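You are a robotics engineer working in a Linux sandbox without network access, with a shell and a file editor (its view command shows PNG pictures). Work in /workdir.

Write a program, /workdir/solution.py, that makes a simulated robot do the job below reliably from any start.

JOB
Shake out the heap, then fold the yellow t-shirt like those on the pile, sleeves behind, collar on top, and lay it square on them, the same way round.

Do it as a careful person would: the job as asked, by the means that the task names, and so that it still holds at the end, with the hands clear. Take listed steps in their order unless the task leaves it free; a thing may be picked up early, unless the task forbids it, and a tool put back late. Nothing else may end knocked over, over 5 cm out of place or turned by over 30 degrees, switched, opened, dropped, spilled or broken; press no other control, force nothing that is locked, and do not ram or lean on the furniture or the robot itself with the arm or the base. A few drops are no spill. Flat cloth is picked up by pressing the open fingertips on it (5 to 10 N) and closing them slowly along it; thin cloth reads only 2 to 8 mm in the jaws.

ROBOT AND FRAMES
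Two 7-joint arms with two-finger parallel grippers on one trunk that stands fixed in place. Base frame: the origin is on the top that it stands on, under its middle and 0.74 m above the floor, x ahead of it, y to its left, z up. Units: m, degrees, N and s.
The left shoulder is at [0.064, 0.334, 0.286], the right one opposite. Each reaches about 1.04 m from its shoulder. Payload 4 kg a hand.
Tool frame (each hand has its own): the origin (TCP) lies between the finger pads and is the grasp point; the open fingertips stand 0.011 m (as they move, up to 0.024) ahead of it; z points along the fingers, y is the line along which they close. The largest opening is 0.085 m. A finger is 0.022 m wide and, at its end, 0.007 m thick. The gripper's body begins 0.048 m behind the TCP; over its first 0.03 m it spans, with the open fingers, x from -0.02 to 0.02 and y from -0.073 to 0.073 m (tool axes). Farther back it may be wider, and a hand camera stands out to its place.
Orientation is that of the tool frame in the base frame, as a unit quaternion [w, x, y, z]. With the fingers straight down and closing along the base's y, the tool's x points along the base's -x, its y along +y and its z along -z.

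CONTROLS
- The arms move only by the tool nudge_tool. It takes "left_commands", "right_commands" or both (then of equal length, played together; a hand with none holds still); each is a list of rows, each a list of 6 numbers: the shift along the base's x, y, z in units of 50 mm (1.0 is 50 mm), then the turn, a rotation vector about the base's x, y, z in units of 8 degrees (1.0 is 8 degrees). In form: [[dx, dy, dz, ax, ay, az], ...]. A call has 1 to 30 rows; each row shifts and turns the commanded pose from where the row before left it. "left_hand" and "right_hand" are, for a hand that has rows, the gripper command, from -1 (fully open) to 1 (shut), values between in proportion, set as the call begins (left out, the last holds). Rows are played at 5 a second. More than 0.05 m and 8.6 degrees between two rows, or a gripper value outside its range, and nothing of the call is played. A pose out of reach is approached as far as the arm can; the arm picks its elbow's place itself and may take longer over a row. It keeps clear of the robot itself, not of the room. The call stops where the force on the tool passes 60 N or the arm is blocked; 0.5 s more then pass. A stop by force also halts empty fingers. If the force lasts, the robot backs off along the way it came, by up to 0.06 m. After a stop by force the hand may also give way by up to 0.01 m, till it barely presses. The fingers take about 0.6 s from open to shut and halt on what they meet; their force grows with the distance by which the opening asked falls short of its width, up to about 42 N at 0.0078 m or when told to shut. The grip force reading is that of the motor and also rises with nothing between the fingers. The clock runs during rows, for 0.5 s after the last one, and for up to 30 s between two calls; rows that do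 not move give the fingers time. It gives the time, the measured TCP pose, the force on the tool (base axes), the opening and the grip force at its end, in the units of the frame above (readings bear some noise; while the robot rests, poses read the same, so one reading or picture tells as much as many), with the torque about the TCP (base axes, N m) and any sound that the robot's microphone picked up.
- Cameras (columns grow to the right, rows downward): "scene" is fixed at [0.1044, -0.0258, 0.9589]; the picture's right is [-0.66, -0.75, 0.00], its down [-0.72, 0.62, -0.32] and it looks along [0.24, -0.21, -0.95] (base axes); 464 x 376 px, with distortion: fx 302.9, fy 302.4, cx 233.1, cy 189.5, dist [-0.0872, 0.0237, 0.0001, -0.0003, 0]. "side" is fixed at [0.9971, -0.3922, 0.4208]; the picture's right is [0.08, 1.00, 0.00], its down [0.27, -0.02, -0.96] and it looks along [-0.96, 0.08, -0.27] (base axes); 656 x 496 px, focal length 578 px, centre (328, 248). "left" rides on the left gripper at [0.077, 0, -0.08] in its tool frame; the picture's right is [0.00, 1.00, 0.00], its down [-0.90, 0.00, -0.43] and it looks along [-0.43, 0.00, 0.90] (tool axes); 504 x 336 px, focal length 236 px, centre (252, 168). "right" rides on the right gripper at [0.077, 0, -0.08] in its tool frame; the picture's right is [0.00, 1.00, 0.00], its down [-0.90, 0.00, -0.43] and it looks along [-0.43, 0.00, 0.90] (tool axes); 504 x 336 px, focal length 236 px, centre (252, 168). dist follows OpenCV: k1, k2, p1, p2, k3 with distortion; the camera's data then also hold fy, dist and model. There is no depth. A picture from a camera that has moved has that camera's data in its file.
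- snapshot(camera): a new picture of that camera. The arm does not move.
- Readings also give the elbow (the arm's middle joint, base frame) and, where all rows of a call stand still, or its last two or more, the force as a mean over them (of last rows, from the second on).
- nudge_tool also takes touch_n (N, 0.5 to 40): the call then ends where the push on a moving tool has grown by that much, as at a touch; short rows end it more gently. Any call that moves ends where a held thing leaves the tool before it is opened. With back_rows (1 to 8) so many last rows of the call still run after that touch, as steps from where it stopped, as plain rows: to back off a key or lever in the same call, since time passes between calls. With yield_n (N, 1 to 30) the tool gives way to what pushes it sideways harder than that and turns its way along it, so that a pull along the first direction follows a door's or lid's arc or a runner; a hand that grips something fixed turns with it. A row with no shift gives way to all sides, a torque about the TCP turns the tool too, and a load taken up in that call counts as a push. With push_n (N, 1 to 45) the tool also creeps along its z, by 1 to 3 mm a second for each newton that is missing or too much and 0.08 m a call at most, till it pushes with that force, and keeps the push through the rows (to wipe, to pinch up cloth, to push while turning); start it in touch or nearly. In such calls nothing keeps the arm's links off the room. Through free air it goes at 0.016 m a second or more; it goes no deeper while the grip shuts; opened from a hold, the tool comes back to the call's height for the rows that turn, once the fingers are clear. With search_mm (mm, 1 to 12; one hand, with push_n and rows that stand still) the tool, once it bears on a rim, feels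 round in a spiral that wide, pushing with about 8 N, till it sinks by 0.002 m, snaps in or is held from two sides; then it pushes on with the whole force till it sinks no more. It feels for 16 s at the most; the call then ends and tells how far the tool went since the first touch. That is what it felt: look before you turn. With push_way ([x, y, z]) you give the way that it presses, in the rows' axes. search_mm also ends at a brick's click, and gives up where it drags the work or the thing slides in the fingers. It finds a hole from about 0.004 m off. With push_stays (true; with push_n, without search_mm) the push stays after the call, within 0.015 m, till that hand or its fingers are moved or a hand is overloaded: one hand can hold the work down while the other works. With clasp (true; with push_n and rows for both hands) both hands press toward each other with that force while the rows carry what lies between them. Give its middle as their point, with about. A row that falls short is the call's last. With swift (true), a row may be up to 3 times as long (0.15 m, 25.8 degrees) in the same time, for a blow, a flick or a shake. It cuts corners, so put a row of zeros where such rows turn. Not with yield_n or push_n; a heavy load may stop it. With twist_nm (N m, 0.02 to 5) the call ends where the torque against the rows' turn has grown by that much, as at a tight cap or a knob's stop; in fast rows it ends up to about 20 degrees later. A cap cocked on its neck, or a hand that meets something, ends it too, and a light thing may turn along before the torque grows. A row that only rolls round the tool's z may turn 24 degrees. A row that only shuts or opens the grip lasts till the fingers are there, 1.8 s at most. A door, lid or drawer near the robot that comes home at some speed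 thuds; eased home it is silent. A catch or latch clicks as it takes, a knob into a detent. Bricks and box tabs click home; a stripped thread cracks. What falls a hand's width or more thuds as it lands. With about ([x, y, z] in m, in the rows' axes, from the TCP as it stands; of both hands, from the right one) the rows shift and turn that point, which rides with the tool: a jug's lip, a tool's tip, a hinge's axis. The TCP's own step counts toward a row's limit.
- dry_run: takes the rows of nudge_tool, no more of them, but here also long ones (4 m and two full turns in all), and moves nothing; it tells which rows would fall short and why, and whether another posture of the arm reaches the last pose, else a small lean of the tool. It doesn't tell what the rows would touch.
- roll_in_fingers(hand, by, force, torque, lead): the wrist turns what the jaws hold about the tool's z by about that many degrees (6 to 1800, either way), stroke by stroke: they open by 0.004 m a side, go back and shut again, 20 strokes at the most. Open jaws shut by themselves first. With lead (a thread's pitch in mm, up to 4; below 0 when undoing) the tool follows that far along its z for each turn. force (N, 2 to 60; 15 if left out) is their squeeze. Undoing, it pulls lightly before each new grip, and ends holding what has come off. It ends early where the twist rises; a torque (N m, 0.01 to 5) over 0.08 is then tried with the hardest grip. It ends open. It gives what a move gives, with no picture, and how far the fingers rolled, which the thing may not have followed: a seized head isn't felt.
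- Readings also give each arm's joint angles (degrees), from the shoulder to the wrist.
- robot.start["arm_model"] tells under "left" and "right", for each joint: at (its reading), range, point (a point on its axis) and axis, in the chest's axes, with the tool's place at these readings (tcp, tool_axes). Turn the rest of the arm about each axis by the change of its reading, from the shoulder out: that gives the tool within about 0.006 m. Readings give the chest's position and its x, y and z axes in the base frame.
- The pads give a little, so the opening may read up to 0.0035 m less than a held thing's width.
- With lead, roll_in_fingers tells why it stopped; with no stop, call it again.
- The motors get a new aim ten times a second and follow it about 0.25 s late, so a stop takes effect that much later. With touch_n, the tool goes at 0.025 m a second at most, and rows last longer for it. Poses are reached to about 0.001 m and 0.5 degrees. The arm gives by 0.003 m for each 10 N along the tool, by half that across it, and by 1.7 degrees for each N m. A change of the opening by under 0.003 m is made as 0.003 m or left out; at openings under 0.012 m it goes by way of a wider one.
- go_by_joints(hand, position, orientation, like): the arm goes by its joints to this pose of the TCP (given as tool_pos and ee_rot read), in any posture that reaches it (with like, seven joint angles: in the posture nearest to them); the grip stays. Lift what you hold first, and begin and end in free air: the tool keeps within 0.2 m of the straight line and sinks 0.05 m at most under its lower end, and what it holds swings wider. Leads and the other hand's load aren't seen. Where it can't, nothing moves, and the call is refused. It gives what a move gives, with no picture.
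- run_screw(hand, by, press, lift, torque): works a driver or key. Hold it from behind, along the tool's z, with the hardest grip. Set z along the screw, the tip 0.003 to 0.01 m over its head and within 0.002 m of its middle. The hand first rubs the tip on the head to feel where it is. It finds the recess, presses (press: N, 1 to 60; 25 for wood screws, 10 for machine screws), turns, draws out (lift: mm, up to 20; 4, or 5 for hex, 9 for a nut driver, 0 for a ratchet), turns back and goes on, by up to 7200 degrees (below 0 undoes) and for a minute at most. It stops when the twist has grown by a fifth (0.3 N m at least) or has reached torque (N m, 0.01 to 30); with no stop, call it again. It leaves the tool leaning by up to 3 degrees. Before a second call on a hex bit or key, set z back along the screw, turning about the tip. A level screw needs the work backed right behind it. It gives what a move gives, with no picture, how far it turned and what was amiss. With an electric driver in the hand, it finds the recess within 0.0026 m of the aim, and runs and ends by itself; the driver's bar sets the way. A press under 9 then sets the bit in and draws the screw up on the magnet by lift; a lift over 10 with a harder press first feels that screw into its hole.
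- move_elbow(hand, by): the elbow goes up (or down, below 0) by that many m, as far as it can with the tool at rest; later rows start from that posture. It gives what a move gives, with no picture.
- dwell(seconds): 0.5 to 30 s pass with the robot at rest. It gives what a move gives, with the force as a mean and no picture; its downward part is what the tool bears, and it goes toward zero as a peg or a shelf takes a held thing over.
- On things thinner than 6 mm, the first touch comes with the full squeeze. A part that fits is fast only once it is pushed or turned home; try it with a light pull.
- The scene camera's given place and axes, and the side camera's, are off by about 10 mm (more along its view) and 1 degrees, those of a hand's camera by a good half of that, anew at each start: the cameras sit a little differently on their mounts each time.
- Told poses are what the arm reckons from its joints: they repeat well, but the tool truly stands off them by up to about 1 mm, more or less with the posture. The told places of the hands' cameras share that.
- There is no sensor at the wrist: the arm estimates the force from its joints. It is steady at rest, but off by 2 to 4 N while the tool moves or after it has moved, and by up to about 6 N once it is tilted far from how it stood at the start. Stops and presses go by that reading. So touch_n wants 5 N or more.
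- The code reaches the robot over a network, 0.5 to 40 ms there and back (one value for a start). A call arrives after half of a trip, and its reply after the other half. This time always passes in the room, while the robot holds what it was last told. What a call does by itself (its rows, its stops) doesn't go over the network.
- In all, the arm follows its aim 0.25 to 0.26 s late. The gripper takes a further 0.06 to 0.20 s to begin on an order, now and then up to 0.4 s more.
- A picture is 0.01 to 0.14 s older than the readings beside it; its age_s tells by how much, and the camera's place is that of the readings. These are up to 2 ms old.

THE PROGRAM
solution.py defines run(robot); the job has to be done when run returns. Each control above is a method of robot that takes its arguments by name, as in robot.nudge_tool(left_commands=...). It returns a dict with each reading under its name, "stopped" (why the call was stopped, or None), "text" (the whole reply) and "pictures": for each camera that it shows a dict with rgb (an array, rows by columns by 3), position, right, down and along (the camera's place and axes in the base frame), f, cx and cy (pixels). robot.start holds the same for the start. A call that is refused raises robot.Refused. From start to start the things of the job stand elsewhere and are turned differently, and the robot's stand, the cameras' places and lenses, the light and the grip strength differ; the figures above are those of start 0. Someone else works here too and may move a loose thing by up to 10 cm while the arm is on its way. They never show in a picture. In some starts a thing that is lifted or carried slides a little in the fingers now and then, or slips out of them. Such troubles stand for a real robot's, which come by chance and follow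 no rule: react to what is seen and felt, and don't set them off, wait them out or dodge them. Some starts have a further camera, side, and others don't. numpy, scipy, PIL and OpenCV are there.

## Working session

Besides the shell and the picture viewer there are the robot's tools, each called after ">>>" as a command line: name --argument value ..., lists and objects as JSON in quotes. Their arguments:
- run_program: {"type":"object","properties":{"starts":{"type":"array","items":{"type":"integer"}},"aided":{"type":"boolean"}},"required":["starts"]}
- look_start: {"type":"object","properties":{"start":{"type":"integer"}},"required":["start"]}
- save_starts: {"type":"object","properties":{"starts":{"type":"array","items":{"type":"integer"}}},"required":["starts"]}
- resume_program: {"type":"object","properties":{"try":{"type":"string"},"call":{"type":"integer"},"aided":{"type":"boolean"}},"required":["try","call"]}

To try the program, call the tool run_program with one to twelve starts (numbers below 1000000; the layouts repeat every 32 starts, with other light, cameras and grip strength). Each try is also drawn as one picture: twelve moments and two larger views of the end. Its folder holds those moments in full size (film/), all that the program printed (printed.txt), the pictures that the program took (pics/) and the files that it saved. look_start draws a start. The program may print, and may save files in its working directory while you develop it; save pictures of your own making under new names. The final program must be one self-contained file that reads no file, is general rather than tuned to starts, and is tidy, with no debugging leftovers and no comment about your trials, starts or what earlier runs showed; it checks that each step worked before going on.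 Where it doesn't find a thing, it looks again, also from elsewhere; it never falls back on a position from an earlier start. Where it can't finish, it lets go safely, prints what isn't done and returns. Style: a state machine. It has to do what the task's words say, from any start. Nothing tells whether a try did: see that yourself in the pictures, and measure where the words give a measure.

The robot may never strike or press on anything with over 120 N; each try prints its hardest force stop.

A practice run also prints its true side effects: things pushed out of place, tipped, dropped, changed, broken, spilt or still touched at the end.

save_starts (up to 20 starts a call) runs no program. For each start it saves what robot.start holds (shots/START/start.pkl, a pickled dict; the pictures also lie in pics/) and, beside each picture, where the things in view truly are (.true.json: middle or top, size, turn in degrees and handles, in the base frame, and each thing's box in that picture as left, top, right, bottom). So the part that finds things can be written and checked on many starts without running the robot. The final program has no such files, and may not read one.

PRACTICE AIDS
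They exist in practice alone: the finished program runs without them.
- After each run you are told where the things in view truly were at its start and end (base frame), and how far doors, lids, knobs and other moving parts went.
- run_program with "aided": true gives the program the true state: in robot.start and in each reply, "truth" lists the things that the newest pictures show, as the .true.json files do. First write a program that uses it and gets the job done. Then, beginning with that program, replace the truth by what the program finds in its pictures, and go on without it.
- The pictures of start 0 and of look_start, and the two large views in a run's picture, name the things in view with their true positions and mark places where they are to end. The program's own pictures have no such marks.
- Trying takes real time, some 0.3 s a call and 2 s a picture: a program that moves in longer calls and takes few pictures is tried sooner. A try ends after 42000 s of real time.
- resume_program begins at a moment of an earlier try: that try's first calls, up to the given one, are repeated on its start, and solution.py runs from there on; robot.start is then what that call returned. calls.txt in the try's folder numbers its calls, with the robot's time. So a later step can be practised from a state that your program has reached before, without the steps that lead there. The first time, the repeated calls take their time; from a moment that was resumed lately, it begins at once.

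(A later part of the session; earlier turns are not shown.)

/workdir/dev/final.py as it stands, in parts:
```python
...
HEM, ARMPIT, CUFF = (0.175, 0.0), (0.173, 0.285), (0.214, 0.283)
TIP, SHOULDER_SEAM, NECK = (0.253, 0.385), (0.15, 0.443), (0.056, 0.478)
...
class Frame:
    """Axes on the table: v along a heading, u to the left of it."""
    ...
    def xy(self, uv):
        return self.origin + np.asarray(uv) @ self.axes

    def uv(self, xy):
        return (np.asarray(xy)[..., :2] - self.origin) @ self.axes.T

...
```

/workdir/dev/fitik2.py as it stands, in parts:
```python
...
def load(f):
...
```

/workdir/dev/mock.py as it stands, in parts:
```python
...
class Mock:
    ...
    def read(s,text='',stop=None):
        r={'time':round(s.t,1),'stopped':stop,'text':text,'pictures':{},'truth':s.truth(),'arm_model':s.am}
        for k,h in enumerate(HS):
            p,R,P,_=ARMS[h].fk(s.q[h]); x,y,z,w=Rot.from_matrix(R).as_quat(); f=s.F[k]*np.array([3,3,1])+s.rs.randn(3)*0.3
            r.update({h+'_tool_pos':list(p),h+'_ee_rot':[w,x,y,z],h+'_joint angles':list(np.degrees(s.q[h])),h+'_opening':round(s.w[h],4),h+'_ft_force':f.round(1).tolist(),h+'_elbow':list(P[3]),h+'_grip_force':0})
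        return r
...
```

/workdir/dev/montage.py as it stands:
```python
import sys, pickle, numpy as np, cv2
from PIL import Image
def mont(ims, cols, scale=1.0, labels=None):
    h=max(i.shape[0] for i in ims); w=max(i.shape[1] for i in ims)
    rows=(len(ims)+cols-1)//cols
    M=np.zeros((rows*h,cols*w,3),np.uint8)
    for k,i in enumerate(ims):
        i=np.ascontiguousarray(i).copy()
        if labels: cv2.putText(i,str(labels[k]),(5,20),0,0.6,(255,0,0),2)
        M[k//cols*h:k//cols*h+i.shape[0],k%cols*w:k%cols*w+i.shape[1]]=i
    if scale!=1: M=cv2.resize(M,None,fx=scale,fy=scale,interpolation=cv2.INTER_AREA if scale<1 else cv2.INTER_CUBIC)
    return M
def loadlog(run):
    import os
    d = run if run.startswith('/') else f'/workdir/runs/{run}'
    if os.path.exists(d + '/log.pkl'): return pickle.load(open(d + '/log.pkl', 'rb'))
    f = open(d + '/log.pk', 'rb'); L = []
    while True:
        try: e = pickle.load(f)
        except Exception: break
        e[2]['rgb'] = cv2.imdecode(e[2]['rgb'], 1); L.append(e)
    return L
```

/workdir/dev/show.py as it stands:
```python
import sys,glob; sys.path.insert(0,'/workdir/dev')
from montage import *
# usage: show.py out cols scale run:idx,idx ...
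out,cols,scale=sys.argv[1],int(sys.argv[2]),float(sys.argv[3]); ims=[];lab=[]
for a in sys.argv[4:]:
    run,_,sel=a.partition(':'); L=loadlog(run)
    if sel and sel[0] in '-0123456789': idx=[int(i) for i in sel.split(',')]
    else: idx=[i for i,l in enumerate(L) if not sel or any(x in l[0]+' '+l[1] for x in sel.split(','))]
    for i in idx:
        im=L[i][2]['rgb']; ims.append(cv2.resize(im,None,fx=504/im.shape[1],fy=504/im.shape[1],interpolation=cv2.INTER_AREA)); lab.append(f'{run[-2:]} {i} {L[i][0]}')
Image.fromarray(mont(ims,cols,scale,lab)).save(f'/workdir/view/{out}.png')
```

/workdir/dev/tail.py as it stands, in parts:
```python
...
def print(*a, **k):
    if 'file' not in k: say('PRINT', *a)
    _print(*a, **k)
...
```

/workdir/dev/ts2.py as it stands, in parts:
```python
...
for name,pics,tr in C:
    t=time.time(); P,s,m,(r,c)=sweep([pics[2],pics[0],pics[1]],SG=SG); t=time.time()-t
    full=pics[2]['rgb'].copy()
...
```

View /workdir/view/a.png

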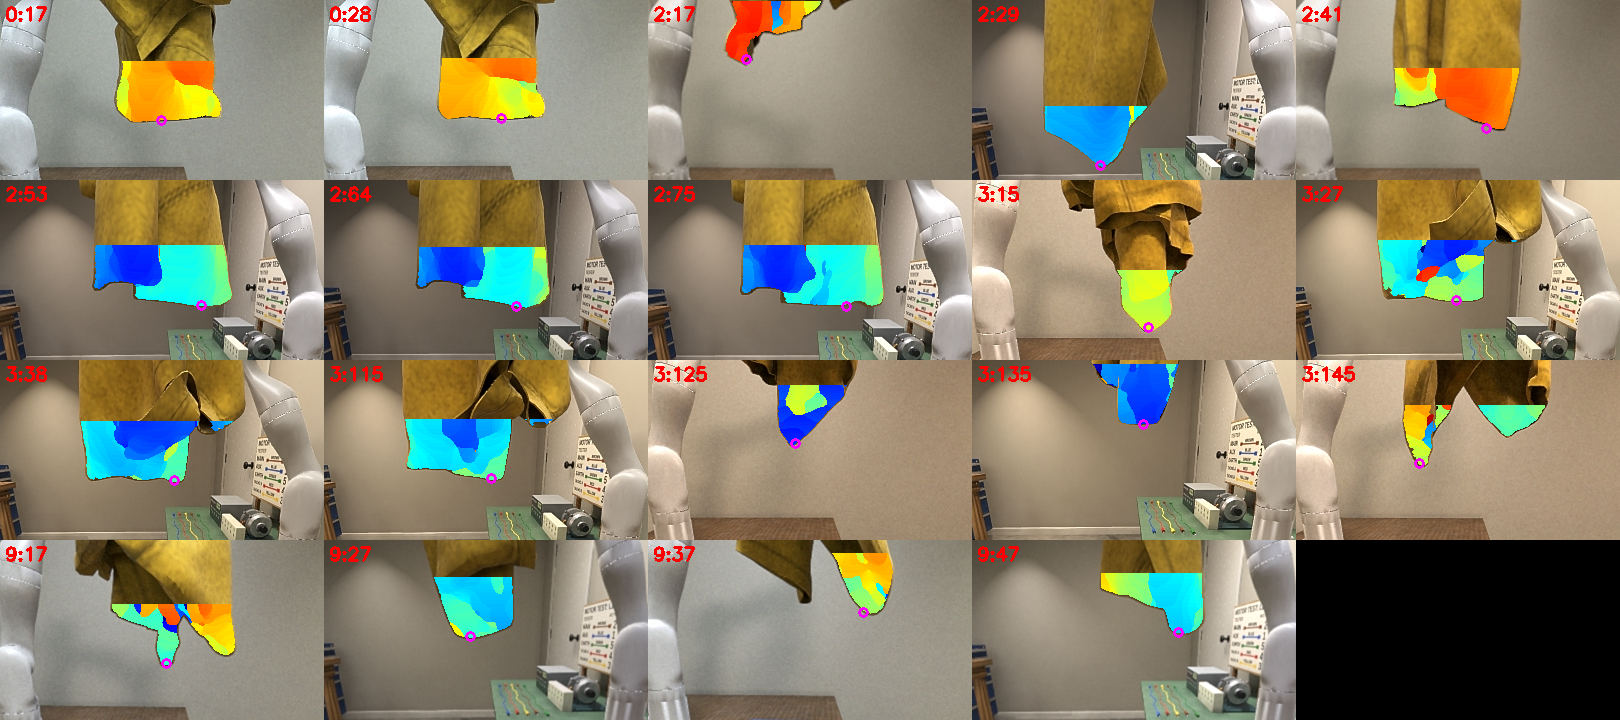

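```bash
cd /workdir; grep -A1 -E "idx (120|121|122|123|124|125)$" runs/010_start3/log.txt | cut -c1-160; awk '/t 167.0 face/,/t 186.1 face/' runs/010_start3/log.txt | grep -vE "snap|truth" | cut -c1-140; python3 dev/show.py a 3 1.0 010_start3:121,123,125; python3 - <<'E'
import json,glob
for f in glob.glob('/workdir/shots/9/pics/*left.true.json')+glob.glob('/workdir/shots/9/pics/*scene.true.json'): print(open(f).read()[:1500])
E
```

```text
219 snap side w idx 120
      truth [[0.432, 0.024, 0.323], [0.442, 0.087, 0.488], [0.448, 0.065, 0.775], [0.402, 0.035, 0.398]] [0.371, 0.084, 0.67] 0.1 0.837
--
221 snap right  idx 121
      truth [[0.433, 0.009, 0.323], [0.427, 0.093, 0.488], [0.448, 0.065, 0.775], [0.402, 0.027, 0.398]] [0.371, 0.081, 0.669] 0.1 0.837
--
223 snap side w idx 122
      truth [[0.423, 0.007, 0.323], [0.432, 0.093, 0.488], [0.448, 0.065, 0.775], [0.398, 0.032, 0.398]] [0.373, 0.085, 0.67] 0.1 0.837
224 snap right  idx 123
      truth [[0.424, 0.007, 0.323], [0.432, 0.093, 0.488], [0.448, 0.065, 0.775], [0.399, 0.032, 0.398]] [0.373, 0.085, 0.67] 0.1 0.837
--
226 snap side w idx 124
      truth [[0.412, 0.007, 0.323], [0.435, 0.091, 0.488], [0.448, 0.065, 0.775], [0.396, 0.033, 0.398]] [0.375, 0.086, 0.669] 0.1 0.837
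227 snap right  idx 125
      truth [[0.412, 0.007, 0.323], [0.435, 0.091, 0.488], [0.448, 0.065, 0.775], [0.395, 0.032, 0.398]] [0.375, 0.086, 0.669] 0.1 0.837
STATE REGRASP t 167.0 face_up False span None grabs 2
218 REGRASP nudge 4 right_hand=-1 t 169.1 real 4951 stop None
      l [0.441, 0.0, 0.799] [-90, 0, -88] 0.0016 [-3.1, -0.7, -0.2] [-32, 17, -51, 56, -69, 80, 67] e [0.16, 0.4, 0.69]
      r [0.539, -0.16, 0.252] [91, -1, 98] 0.0852 [-0.4, -3.8, -2.8] [-52, 85, -66, 91, -30, 61, 124] e [0.31, -0.67, 0.33]
220 REGRASP dwell 0  t 170.2 real 4978 stop None
      l [0.441, 0.0, 0.799] [-90, 0, -88] 0.0016 [-3.1, -0.8, -0.2] [-32, 17, -51, 56, -69, 80, 67] e [0.16, 0.4, 0.69]
      r [0.539, -0.16, 0.252] [90, 0, 98] 0.0852 [-0.4, -3.7, -2.8] [-52, 85, -66, 91, -30, 61, 124] e [0.31, -0.67, 0.33]
222 REGRASP nudge 3  t 172.2 real 5030 stop None
      l [0.441, 0.0, 0.799] [-90, 0, -88] 0.0016 [-2.9, -0.9, -0.3] [-32, 17, -51, 56, -69, 80, 67] e [0.16, 0.4, 0.69]
      r [0.34, -0.16, 0.248] [90, 0, 98] 0.0852 [-0.9, -3.3, -3.7] [-72, 85, -62, 127, -28, 46, 137] e [0.18, -0.73, 0.33]
225 REGRASP nudge 2  t 173.9 real 5072 stop None
      l [0.441, 0.0, 0.799] [-90, 0, -88] 0.0016 [-2.9, -1.0, -0.2] [-32, 17, -51, 56, -69, 80, 67] e [0.16, 0.4, 0.69]
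      r [0.44, -0.161, 0.25] [90, 0, 98] 0.0852 [-0.7, -5.2, -3.1] [-62, 85, -65, 111, -30, 52, 130] e [0.25, -0.71, 0.33]
   > lowest_tail [0.437 0.025 0.334]
228 REGRASP nudge 7  t 176.7 real 5136 stop None
      l [0.441, 0.0, 0.799] [-90, 0, -88] 0.0016 [-2.6, -0.9, 0.1] [-32, 17, -51, 56, -69, 80, 67] e [0.16, 0.4, 0.69]
      r [0.438, 0.044, 0.364] [91, 0, 100] 0.0852 [-1.0, -3.2, -3.7] [-37, 88, -89, 118, -52, 15, 140] e [0.39, -0.59, 0.31]
230 REGRASP nudge 1 right_hand=1 t 182.2 real 5247 stop None
      l [0.441, 0.0, 0.799] [-90, 0, -88] 0.0016 [-2.4, -0.8, 0.0] [-32, 17, -51, 56, -69, 80, 67] e [0.16, 0.4, 0.69]
      r [0.438, 0.044, 0.364] [91, 0, 100] 0.0044 [-1.0, -3.2, -3.6] [-37, 88, -89, 118, -52, 15, 140] e [0.39, -0.59, 0.31]
232 REGRASP nudge 5  t 184.0 real 5302 stop None
      l [0.44, 0.14, 0.6] [-90, 0, -88] 0.0016 [-3.2, -2.5, 1.2] [-55, 20, -47, 90, -72, 95, 104] e [0.13, 0.45, 0.68]
      r [0.44, -0.139, 0.599] [90, 0, 88] 0.0044 [-2.0, -2.3, -4.6] [-69, 43, -92, 90, -44, 68, 87] e [0.15, -0.6, 0.6]
234 REGRASP nudge 2 left_hand=-1 t 186.1 real 5355 stop None
      l [0.44, 0.21, 0.57] [-90, 0, -88] 0.0848 [-1.6, -1.4, 1.1] [-59, 25, -44, 89, -67, 101, 107] e [0.14, 0.48, 0.67]
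      r [0.44, -0.139, 0.68] [90, 0, 88] 0.0044 [0.1, -3.1, -3.3] [-67, 38, -93, 76, -45, 74, 76] e [0.15, -0.57, 0.62]
STATE REGRASP t 186.1 face_up False span None grabs 3
{"time_s": 0.0, "things": [{"name": "yellow t-shirt", "centre": [0.306, -0.162, 0.035], "corners": [[0.415, -0.23, 0.004], [0.334, -0.062, 0.006], [0.209, -0.096, 0.01], [0.268, -0.247, 0.01]], "top_z": 0.128, "own_corners": [[0.387, -0.167, 0.002], [0.311, -0.185, 0.001], [0.289, -0.064, 0.001], [0.367, -0.235, 0.003]], "lies_open": 0.17, "neck": [0.215, -0.109, 0.002], "box": [127, 0, 252, 81]}, {"name": "blue plug", "centre": [0.345, -0.614, 0.006], "size": [0.013, 0.013, 0.058], "yaw": 90.0, "tilt": 90, "foot_top_z": [0.0, 0.013]}, {"name": "red plug", "centre": [0.307, -0.626, 0.006], "size": [0.013, 0.013, 0.058], "yaw": 90.0, "tilt": 90, "foot_top_z": [0.0, 0.013]}, {"name": "yellow plug", "centre": [0.269, -0.614, 0.006], "size": [0.013, 0.013, 0.058], "yaw": 90.0, "tilt": 90, "foot_top_z": [0.0, 0.013]}, {"name": "brown plug", "centre": [0.231, -0.626, 0.006], "size": [0.013, 0.013, 0.058], "yaw": 90.0, "tilt": 90, "foot_top_z": [0.0, 0.013]}, {"name": "green plug", "centre": [0.193, -0.602, 0.006], "size": [0.013, 0.013, 0.058], "yaw": 90.0, "tilt": 90, "foot_top_z": [0.0, 0.013]}]}
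{"time_s": 0.0, "things": [{"name": "yellow t-shirt", "centre": [0.306, -0.162, 0.035], "corners": [[0.415, -0.23, 0.004], [0.334, -0.062, 0.006], [0.209, -0.096, 0.01], [0.268, -0.247, 0.01]], "top_z": 0.128, "own_corners": [[0.387, -0.167, 0.002], [0.311, -0.185, 0.001], [0.289, -0.064, 0.001], [0.367, -0.235, 0.003]], "lies_open": 0.17, "neck": [0.215, -0.109, 0.002], "box": [198, 257, 282, 370]}, {"name": "blue plug", "centre": [0.345, -0.614, 0.006], "size": [0.013, 0.013, 0.058], "yaw": 90.0, "tilt": 90, "foot_top_z": [0.0, 0.013]}, {"name": "red plug", "centre": [0.307, -0.626, 0.006], "size": [0.013, 0.013, 0.058], "yaw": 90.0, "tilt": 90, "foot_top_z": [0.0, 0.013]}, {"name": "yellow plug", "centre": [0.269, -0.614, 0.006], "size": [0.013, 0.013, 0.058], "yaw": 90.0, "tilt": 90, "foot_top_z": [0.0, 0.013]}, {"name": "brown plug", "centre": [0.231, -0.626, 0.006], "size": [0.013, 0.013, 0.058], "yaw": 90.0, "tilt": 90, "foot_top_z": [0.0, 0.013]}, {"name": "green plug", "centre": [0.193, -0.602, 0.006], "size": [0.013, 0.013, 0.058], "yaw": 90.0, "tilt": 90, "foot_top_z": [0.0, 0.013]}]}
```

View /workdir/view/a.png

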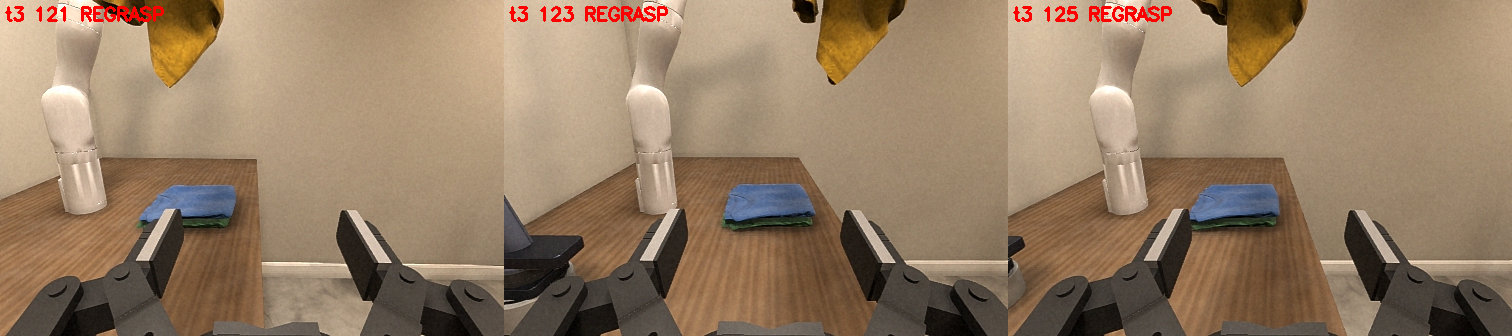

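```bash
cd /workdir; python3 - <<'E'
import sys,re; sys.path.insert(0,'dev')
from montage import *
for run in ['010_start0','010_start2','010_start3','010_start9']:
    L=loadlog(run)
    for n,blk in enumerate(open(f'/workdir/runs/{run}/log.txt').read().split('STATE REGRASP')[1:]):
        blk=blk.split('STATE')[0]; m=re.search(r'lowest_tail (.*)',blk)
        if not m or (run[-1]=='0' and n>1) or (run[-1]=='3' and 2<n<9): continue
        idx=[int(i) for i in re.findall(r'snap .* idx (\d+)',blk[:m.start()])]
        out=[];k=None
        for i in idx[::-1]:
            tr=[t for t in L[i][3] if 'yellow t' in t['name']]
            if not tr: continue
            P=np.array(tr[0]['own_corners']+[tr[0]['neck']])
            if k is None: k=P[:,2].argmin(); ref=P[k]; 
            out.append('%s%.1f(%d,%d)'%(L[i][1][0],L[i][4]['time']-L[idx[0]][4]['time'],*((P[k]-ref)[:2]*1000).round()))
        print(run[-1],idx[-1],' '.join(out[::-1]))
E
python3 - <<'E'
import json,glob
for f in glob.glob('/workdir/shots/0/pics/*.true.json'):
    for t in json.load(open(f))['things']:
        if 'folded' in t['name']: print(t)
E
```

```text
0 17 s0.0(0,-1) r1.2(0,-2) s2.8(1,0) r3.9(1,0) s5.9(1,0) r5.9(1,0) s7.0(0,0) r7.0(0,0)
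0 28 s0.0(-3,-2) r1.1(0,0) s2.1(3,-2) r3.2(0,1) s4.5(0,1) r4.5(0,1) s5.4(0,0) r5.4(0,0)
2 17 s0.0(0,-2) r1.1(-2,0) s2.7(2,0) r3.8(-2,2) s5.0(2,1) r5.0(2,0) s6.0(0,0) r6.0(0,0)
2 29 s0.0(-7,13) l1.1(0,8) s2.0(-3,-3) l3.2(-1,0) s4.6(0,1) l4.6(0,1) s6.4(0,0) l6.4(0,0)
2 41 s0.0(-5,-37) r1.1(-12,-14) s2.8(5,3) r3.9(3,0) s5.3(0,0) r5.3(0,-1) s7.0(0,0) r7.0(0,0)
2 53 s0.0(-11,-52) l1.2(-5,-26) s2.8(2,7) l3.9(0,4) s5.1(-1,2) l5.1(0,2) s6.8(0,0) l6.8(0,0)
2 64 s0.0(1,-2) l1.2(-1,-1) s2.7(-1,0) l3.9(-1,0) s5.8(-1,1) l5.8(-1,1) s7.5(0,0) l7.5(0,0)
2 75 s0.0(1,-2) l1.2(0,2) s2.0(0,0) l3.1(0,1) s5.1(-1,1) l5.1(-1,1) s6.8(0,0) l6.8(0,0)
3 15 s0.0(0,-2) r1.1(0,1) s2.4(0,1) r2.4(0,1) s4.1(0,0) r4.1(0,0)
3 27 s0.0(43,-48) l1.1(33,-18) s2.7(0,3) l3.8(2,3) s5.1(-1,1) l5.1(-1,1) s6.2(0,0) l6.2(0,0)
3 38 s0.0(-2,-2) l1.2(-2,0) s2.7(-1,0) l3.8(1,1) s5.1(0,0) l5.1(1,0) s6.8(0,0) l6.8(0,0)
3 115 s0.0(8,3) l1.1(4,0) s2.0(-1,-2) l3.2(0,0) s4.4(0,-1) l4.4(0,-1) s5.3(0,0) l5.3(0,0)
3 125 s0.0(20,17) r1.1(21,2) s3.1(11,0) r3.1(12,0) s4.8(0,0) r4.8(0,0)
3 135 s0.0(-5,-19) l1.1(-7,-11) s3.1(3,1) l3.1(3,1) s4.1(0,0) l4.1(0,0)
3 145 s0.0(8,48) r1.1(1,6) s3.1(2,-4) r3.1(2,-4) s4.1(0,1) r4.1(0,0)
9 17 s0.0(0,-2) r1.1(1,-2) s2.7(2,-1) r3.8(0,-1) s5.2(0,0) r5.2(0,-1) s6.9(0,0) r6.9(0,0)
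9 27 s0.0(20,-13) l1.1(14,-13) s3.1(0,1) l3.1(1,1) s4.0(0,0) l4.0(0,0)
9 37 s0.0(-14,27) r1.1(-8,-14) s3.1(-1,-1) r3.1(-1,0) s4.2(0,0) r4.2(0,0)
9 47 s0.0(-10,-28) l1.1(-7,-11) s3.2(3,-2) l3.2(2,-2) s4.9(0,0) l4.9(0,0)
```

```bash
cd /workdir; sed -i 's/sweep(\[pics\[2\],pics\[0\],pics\[1\]\],SG=SG)/sweep([pics[2],pics[1]],SG=SG)/' dev/ts2.py; python3 dev/ts2.py 2 6 | cut -c1-90; python3 - <<'E'
import sys; sys.path.insert(0,'/workdir/dev')
from montage import *
L=loadlog('010_start9')
for t in L[112][3]: 
    if 'folded' in t['name']: print(t)
E
python3 dev/ort.py 2 1500 0.15 0.6 0.1 0.55 010_start9:112 009_start2:47
```

```text
0:17 0.10s score 0.16 [ 0.44  -0.057  0.349] 2360 truth [0.398 0.06  0.343] hull [0.447 0.
0:28 0.09s score 0.23 [ 0.452 -0.04   0.348] 2190 truth [0.4   0.058 0.343] hull [0.444 0.
2:17 0.07s score 0.03 [ 0.394 -0.087  0.395] 1381 truth [ 0.387 -0.086  0.384] hull [ 0.39
2:29 0.12s score 0.19 [0.472 0.06  0.307] 1257 truth [0.507 0.052 0.332] hull [0.473 0.012
2:41 0.14s score 0.19 [ 0.462 -0.08   0.344] 1675 truth [ 0.477 -0.067  0.334] hull [ 0.46
2:53 0.13s score 0.31 [0.398 0.025 0.354] 1573 truth [ 0.367 -0.002  0.346] hull [ 0.383 -
2:64 0.11s score 0.29 [0.408 0.034 0.352] 1266 truth [ 0.377 -0.003  0.345] hull [ 0.394 -
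2:75 0.10s score 0.34 [0.405 0.027 0.357] 1619 truth [ 0.368 -0.007  0.347] hull [ 0.389 -
3:15 0.12s score 0.21 [ 0.456 -0.019  0.254] 1055 truth [ 0.452 -0.02   0.257] hull [ 0.45
3:27 0.10s score -0.04 [ 0.526 -0.128  0.353] 111 truth [ 0.411 -0.023  0.349] hull [ 0.45
3:38 0.10s score 0.09 [ 0.544 -0.126  0.35 ] 51 truth [ 0.421 -0.017  0.348] hull [ 0.477 
3:115 0.10s score 0.09 [0.436 0.014 0.359] 950 truth [ 0.424 -0.015  0.347] hull [ 0.447 -
3:125 0.08s score 0.23 [ 0.427 -0.022  0.322] 994 truth [0.412 0.007 0.323] hull [0.437 0.
3:135 0.10s score 0.05 [0.432 0.089 0.332] 1868 truth [0.428 0.08  0.324] hull [0.435 0.08
3:145 0.09s score 0.11 [ 0.404 -0.047  0.303] 684 truth [ 0.392 -0.017  0.3  ] hull [ 0.40
9:17 0.10s score 0.01 [0.443 0.022 0.336] 412 truth [0.448 0.036 0.329] hull [0.445 0.033 
9:27 0.08s score 0.27 [0.455 0.026 0.308] 1381 truth [0.456 0.004 0.302] hull [ 0.462 -0.0
9:37 0.06s score 0.09 [0.497 0.    0.333] 767 truth [0.511 0.019 0.327] hull [ 0.494 -0.02
9:47 0.09s score 0.10 [0.399 0.046 0.313] 1224 truth [0.389 0.037 0.306] hull [0.39  0.027
{'name': 'folded blue t-shirt', 'centre': [0.329, 0.34, 0.031], 'size': [0.215, 0.244, 0.021], 'yaw': 88.0, 'tilt': 0, 'foot_top_z': [0.021, 0.041]}
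{'name': 'folded green t-shirt', 'centre': [0.32, 0.339, 0.01], 'size': [0.215, 0.244, 0.021], 'yaw': 86.0, 'tilt': 0, 'foot_top_z': [-0.002, 0.022]}
```

View /workdir/view/a.png

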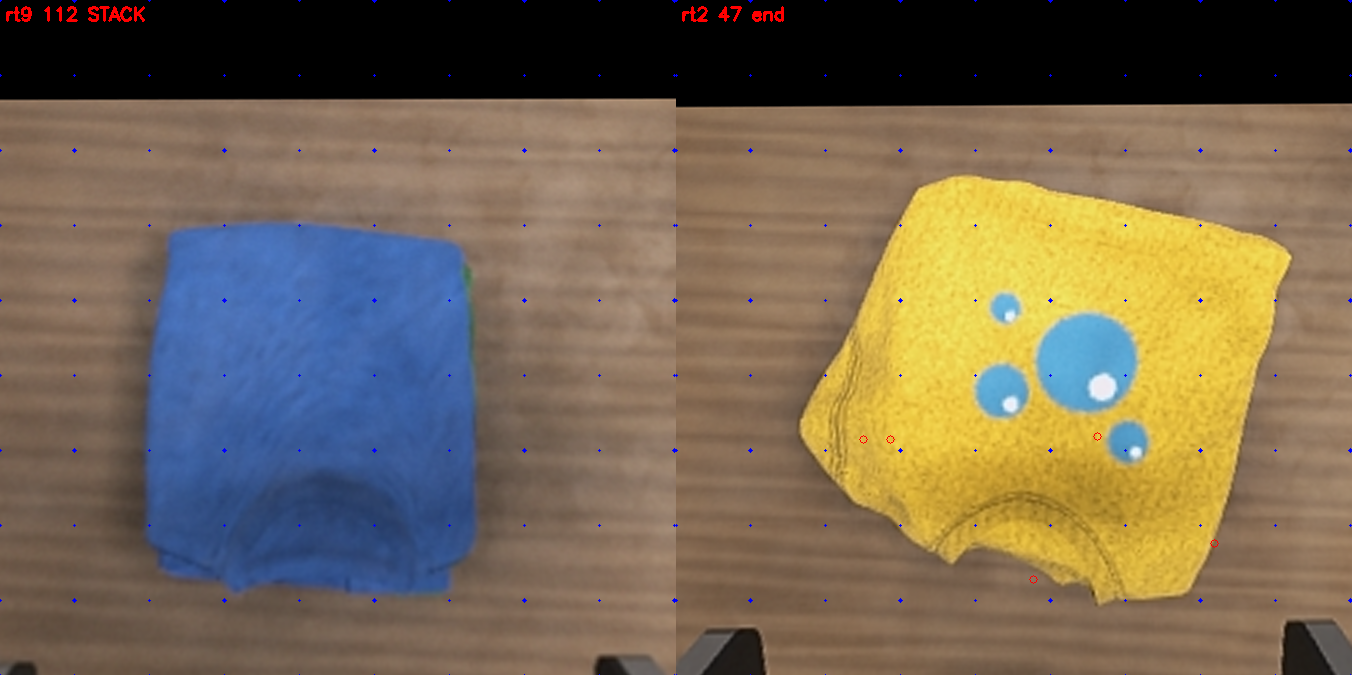

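```bash
cd /workdir; sed -n 176,184p runs/010_start9/calls.txt | cut -c1-150; python3 dev/ort.py 3 1200 0.05 0.65 -0.33 0.12 010_start9:90,99,111
```

```text
176 181.7 s snapshot
177 183.7 s nudge_tool
178 183.8 s snapshot
179 187.0 s nudge_tool
180 187.0 s snapshot
181 187.0 s snapshot
182 191.4 s nudge_tool
183 191.4 s snapshot
184 193.1 s nudge_tool
```

View /workdir/view/a.png

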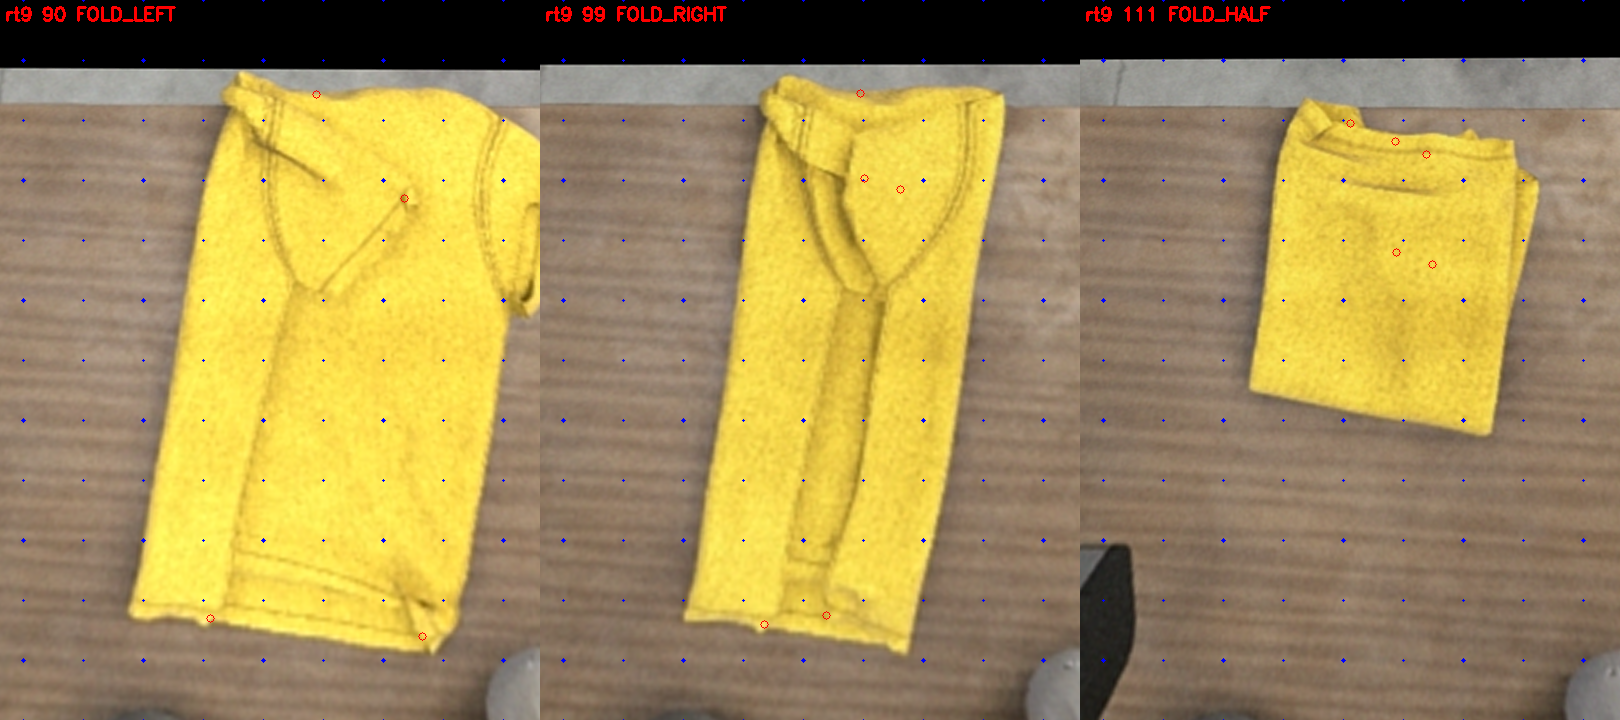

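```bash
cd /workdir; cat > dev/tl.py <<'E'
import sys,pickle; sys.path.insert(0,'/workdir/dev')
from final import *
P=pickle.load(open('/workdir/dev/piles_all.pkl','rb')); print(type(P), list(P.items())[:2] if isinstance(P,dict) else P[:2])
E
python3 dev/tl.py
```

```text
<class 'dict'> [(1, (0.373, 0.204, -6.0)), (11, (0.296, 0.205, 7.0))]
```

```bash
cd /workdir; cat > dev/tl.py <<'E'
import sys,pickle; sys.path.insert(0,'/workdir/dev')
from final import *
P=pickle.load(open('/workdir/dev/piles_all.pkl','rb'))
def gap(pile,f):
    o=np.array([HEM,ARMPIT,(0.225,0.283),(0.262,0.375),SHOULDER_SEAM]); d=np.concatenate([np.linspace(a,b,20) for a,b in zip(o,o[1:])])
    q=np.abs(pile.uv(f.xy(d)))-[0.1075,0.122]
    return np.where((q<0).all(1),q.max(1),np.linalg.norm(np.maximum(q,0),axis=1)).min()
for k in sorted(P,key=lambda k:P[k][1]):
    x,y,h=P[k]; pile=Frame((x,y),h)
    print(k,P[k],' '.join('%6.3f'%gap(pile,Frame((x0,y0),hd)) for x0,y0,hd in [(0.1,-0.115,0),(0.105,-0.115,-3),(0.11,-0.115,-6),(0.125,-0.12,-9),(0.12,-0.13,0)]))
E
python3 dev/tl.py
```

```text
1 (0.373, 0.204, -6.0) -0.044 -0.028 -0.009  0.016 -0.029
11 (0.296, 0.205, 7.0) -0.012  0.007  0.029  0.036  0.007
15 (0.302, 0.21, 3.0) -0.014  0.004  0.025  0.048  0.003
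19 (0.307, 0.212, -10.0) -0.023 -0.008  0.009  0.041 -0.007
12 (0.391, 0.222, 7.0) -0.023 -0.001  0.022  0.051 -0.005
18 (0.378, 0.231, 9.0) -0.009  0.013  0.036  0.067  0.009
22 (0.395, 0.256, 6.0)  0.009  0.031  0.053  0.082  0.026
4 (0.359, 0.261, -12.0) -0.006  0.016  0.038  0.067  0.013
2 (0.344, 0.289, -18.0)  0.020  0.042  0.064  0.092  0.041
0 (0.375, 0.314, 0.0)  0.059  0.079  0.101  0.132  0.074
3 (0.37, 0.315, 3.0)  0.066  0.087  0.108  0.139  0.082
5 (0.366, 0.319, -3.0)  0.059  0.079  0.103  0.134  0.074
10 (0.29, 0.334, 29.0)  0.122  0.128  0.133  0.140  0.137
9 (0.329, 0.34, -2.0)  0.086  0.111  0.135  0.164  0.107
20 (0.276, 0.348, 10.0)  0.130  0.154  0.166  0.170  0.152
```

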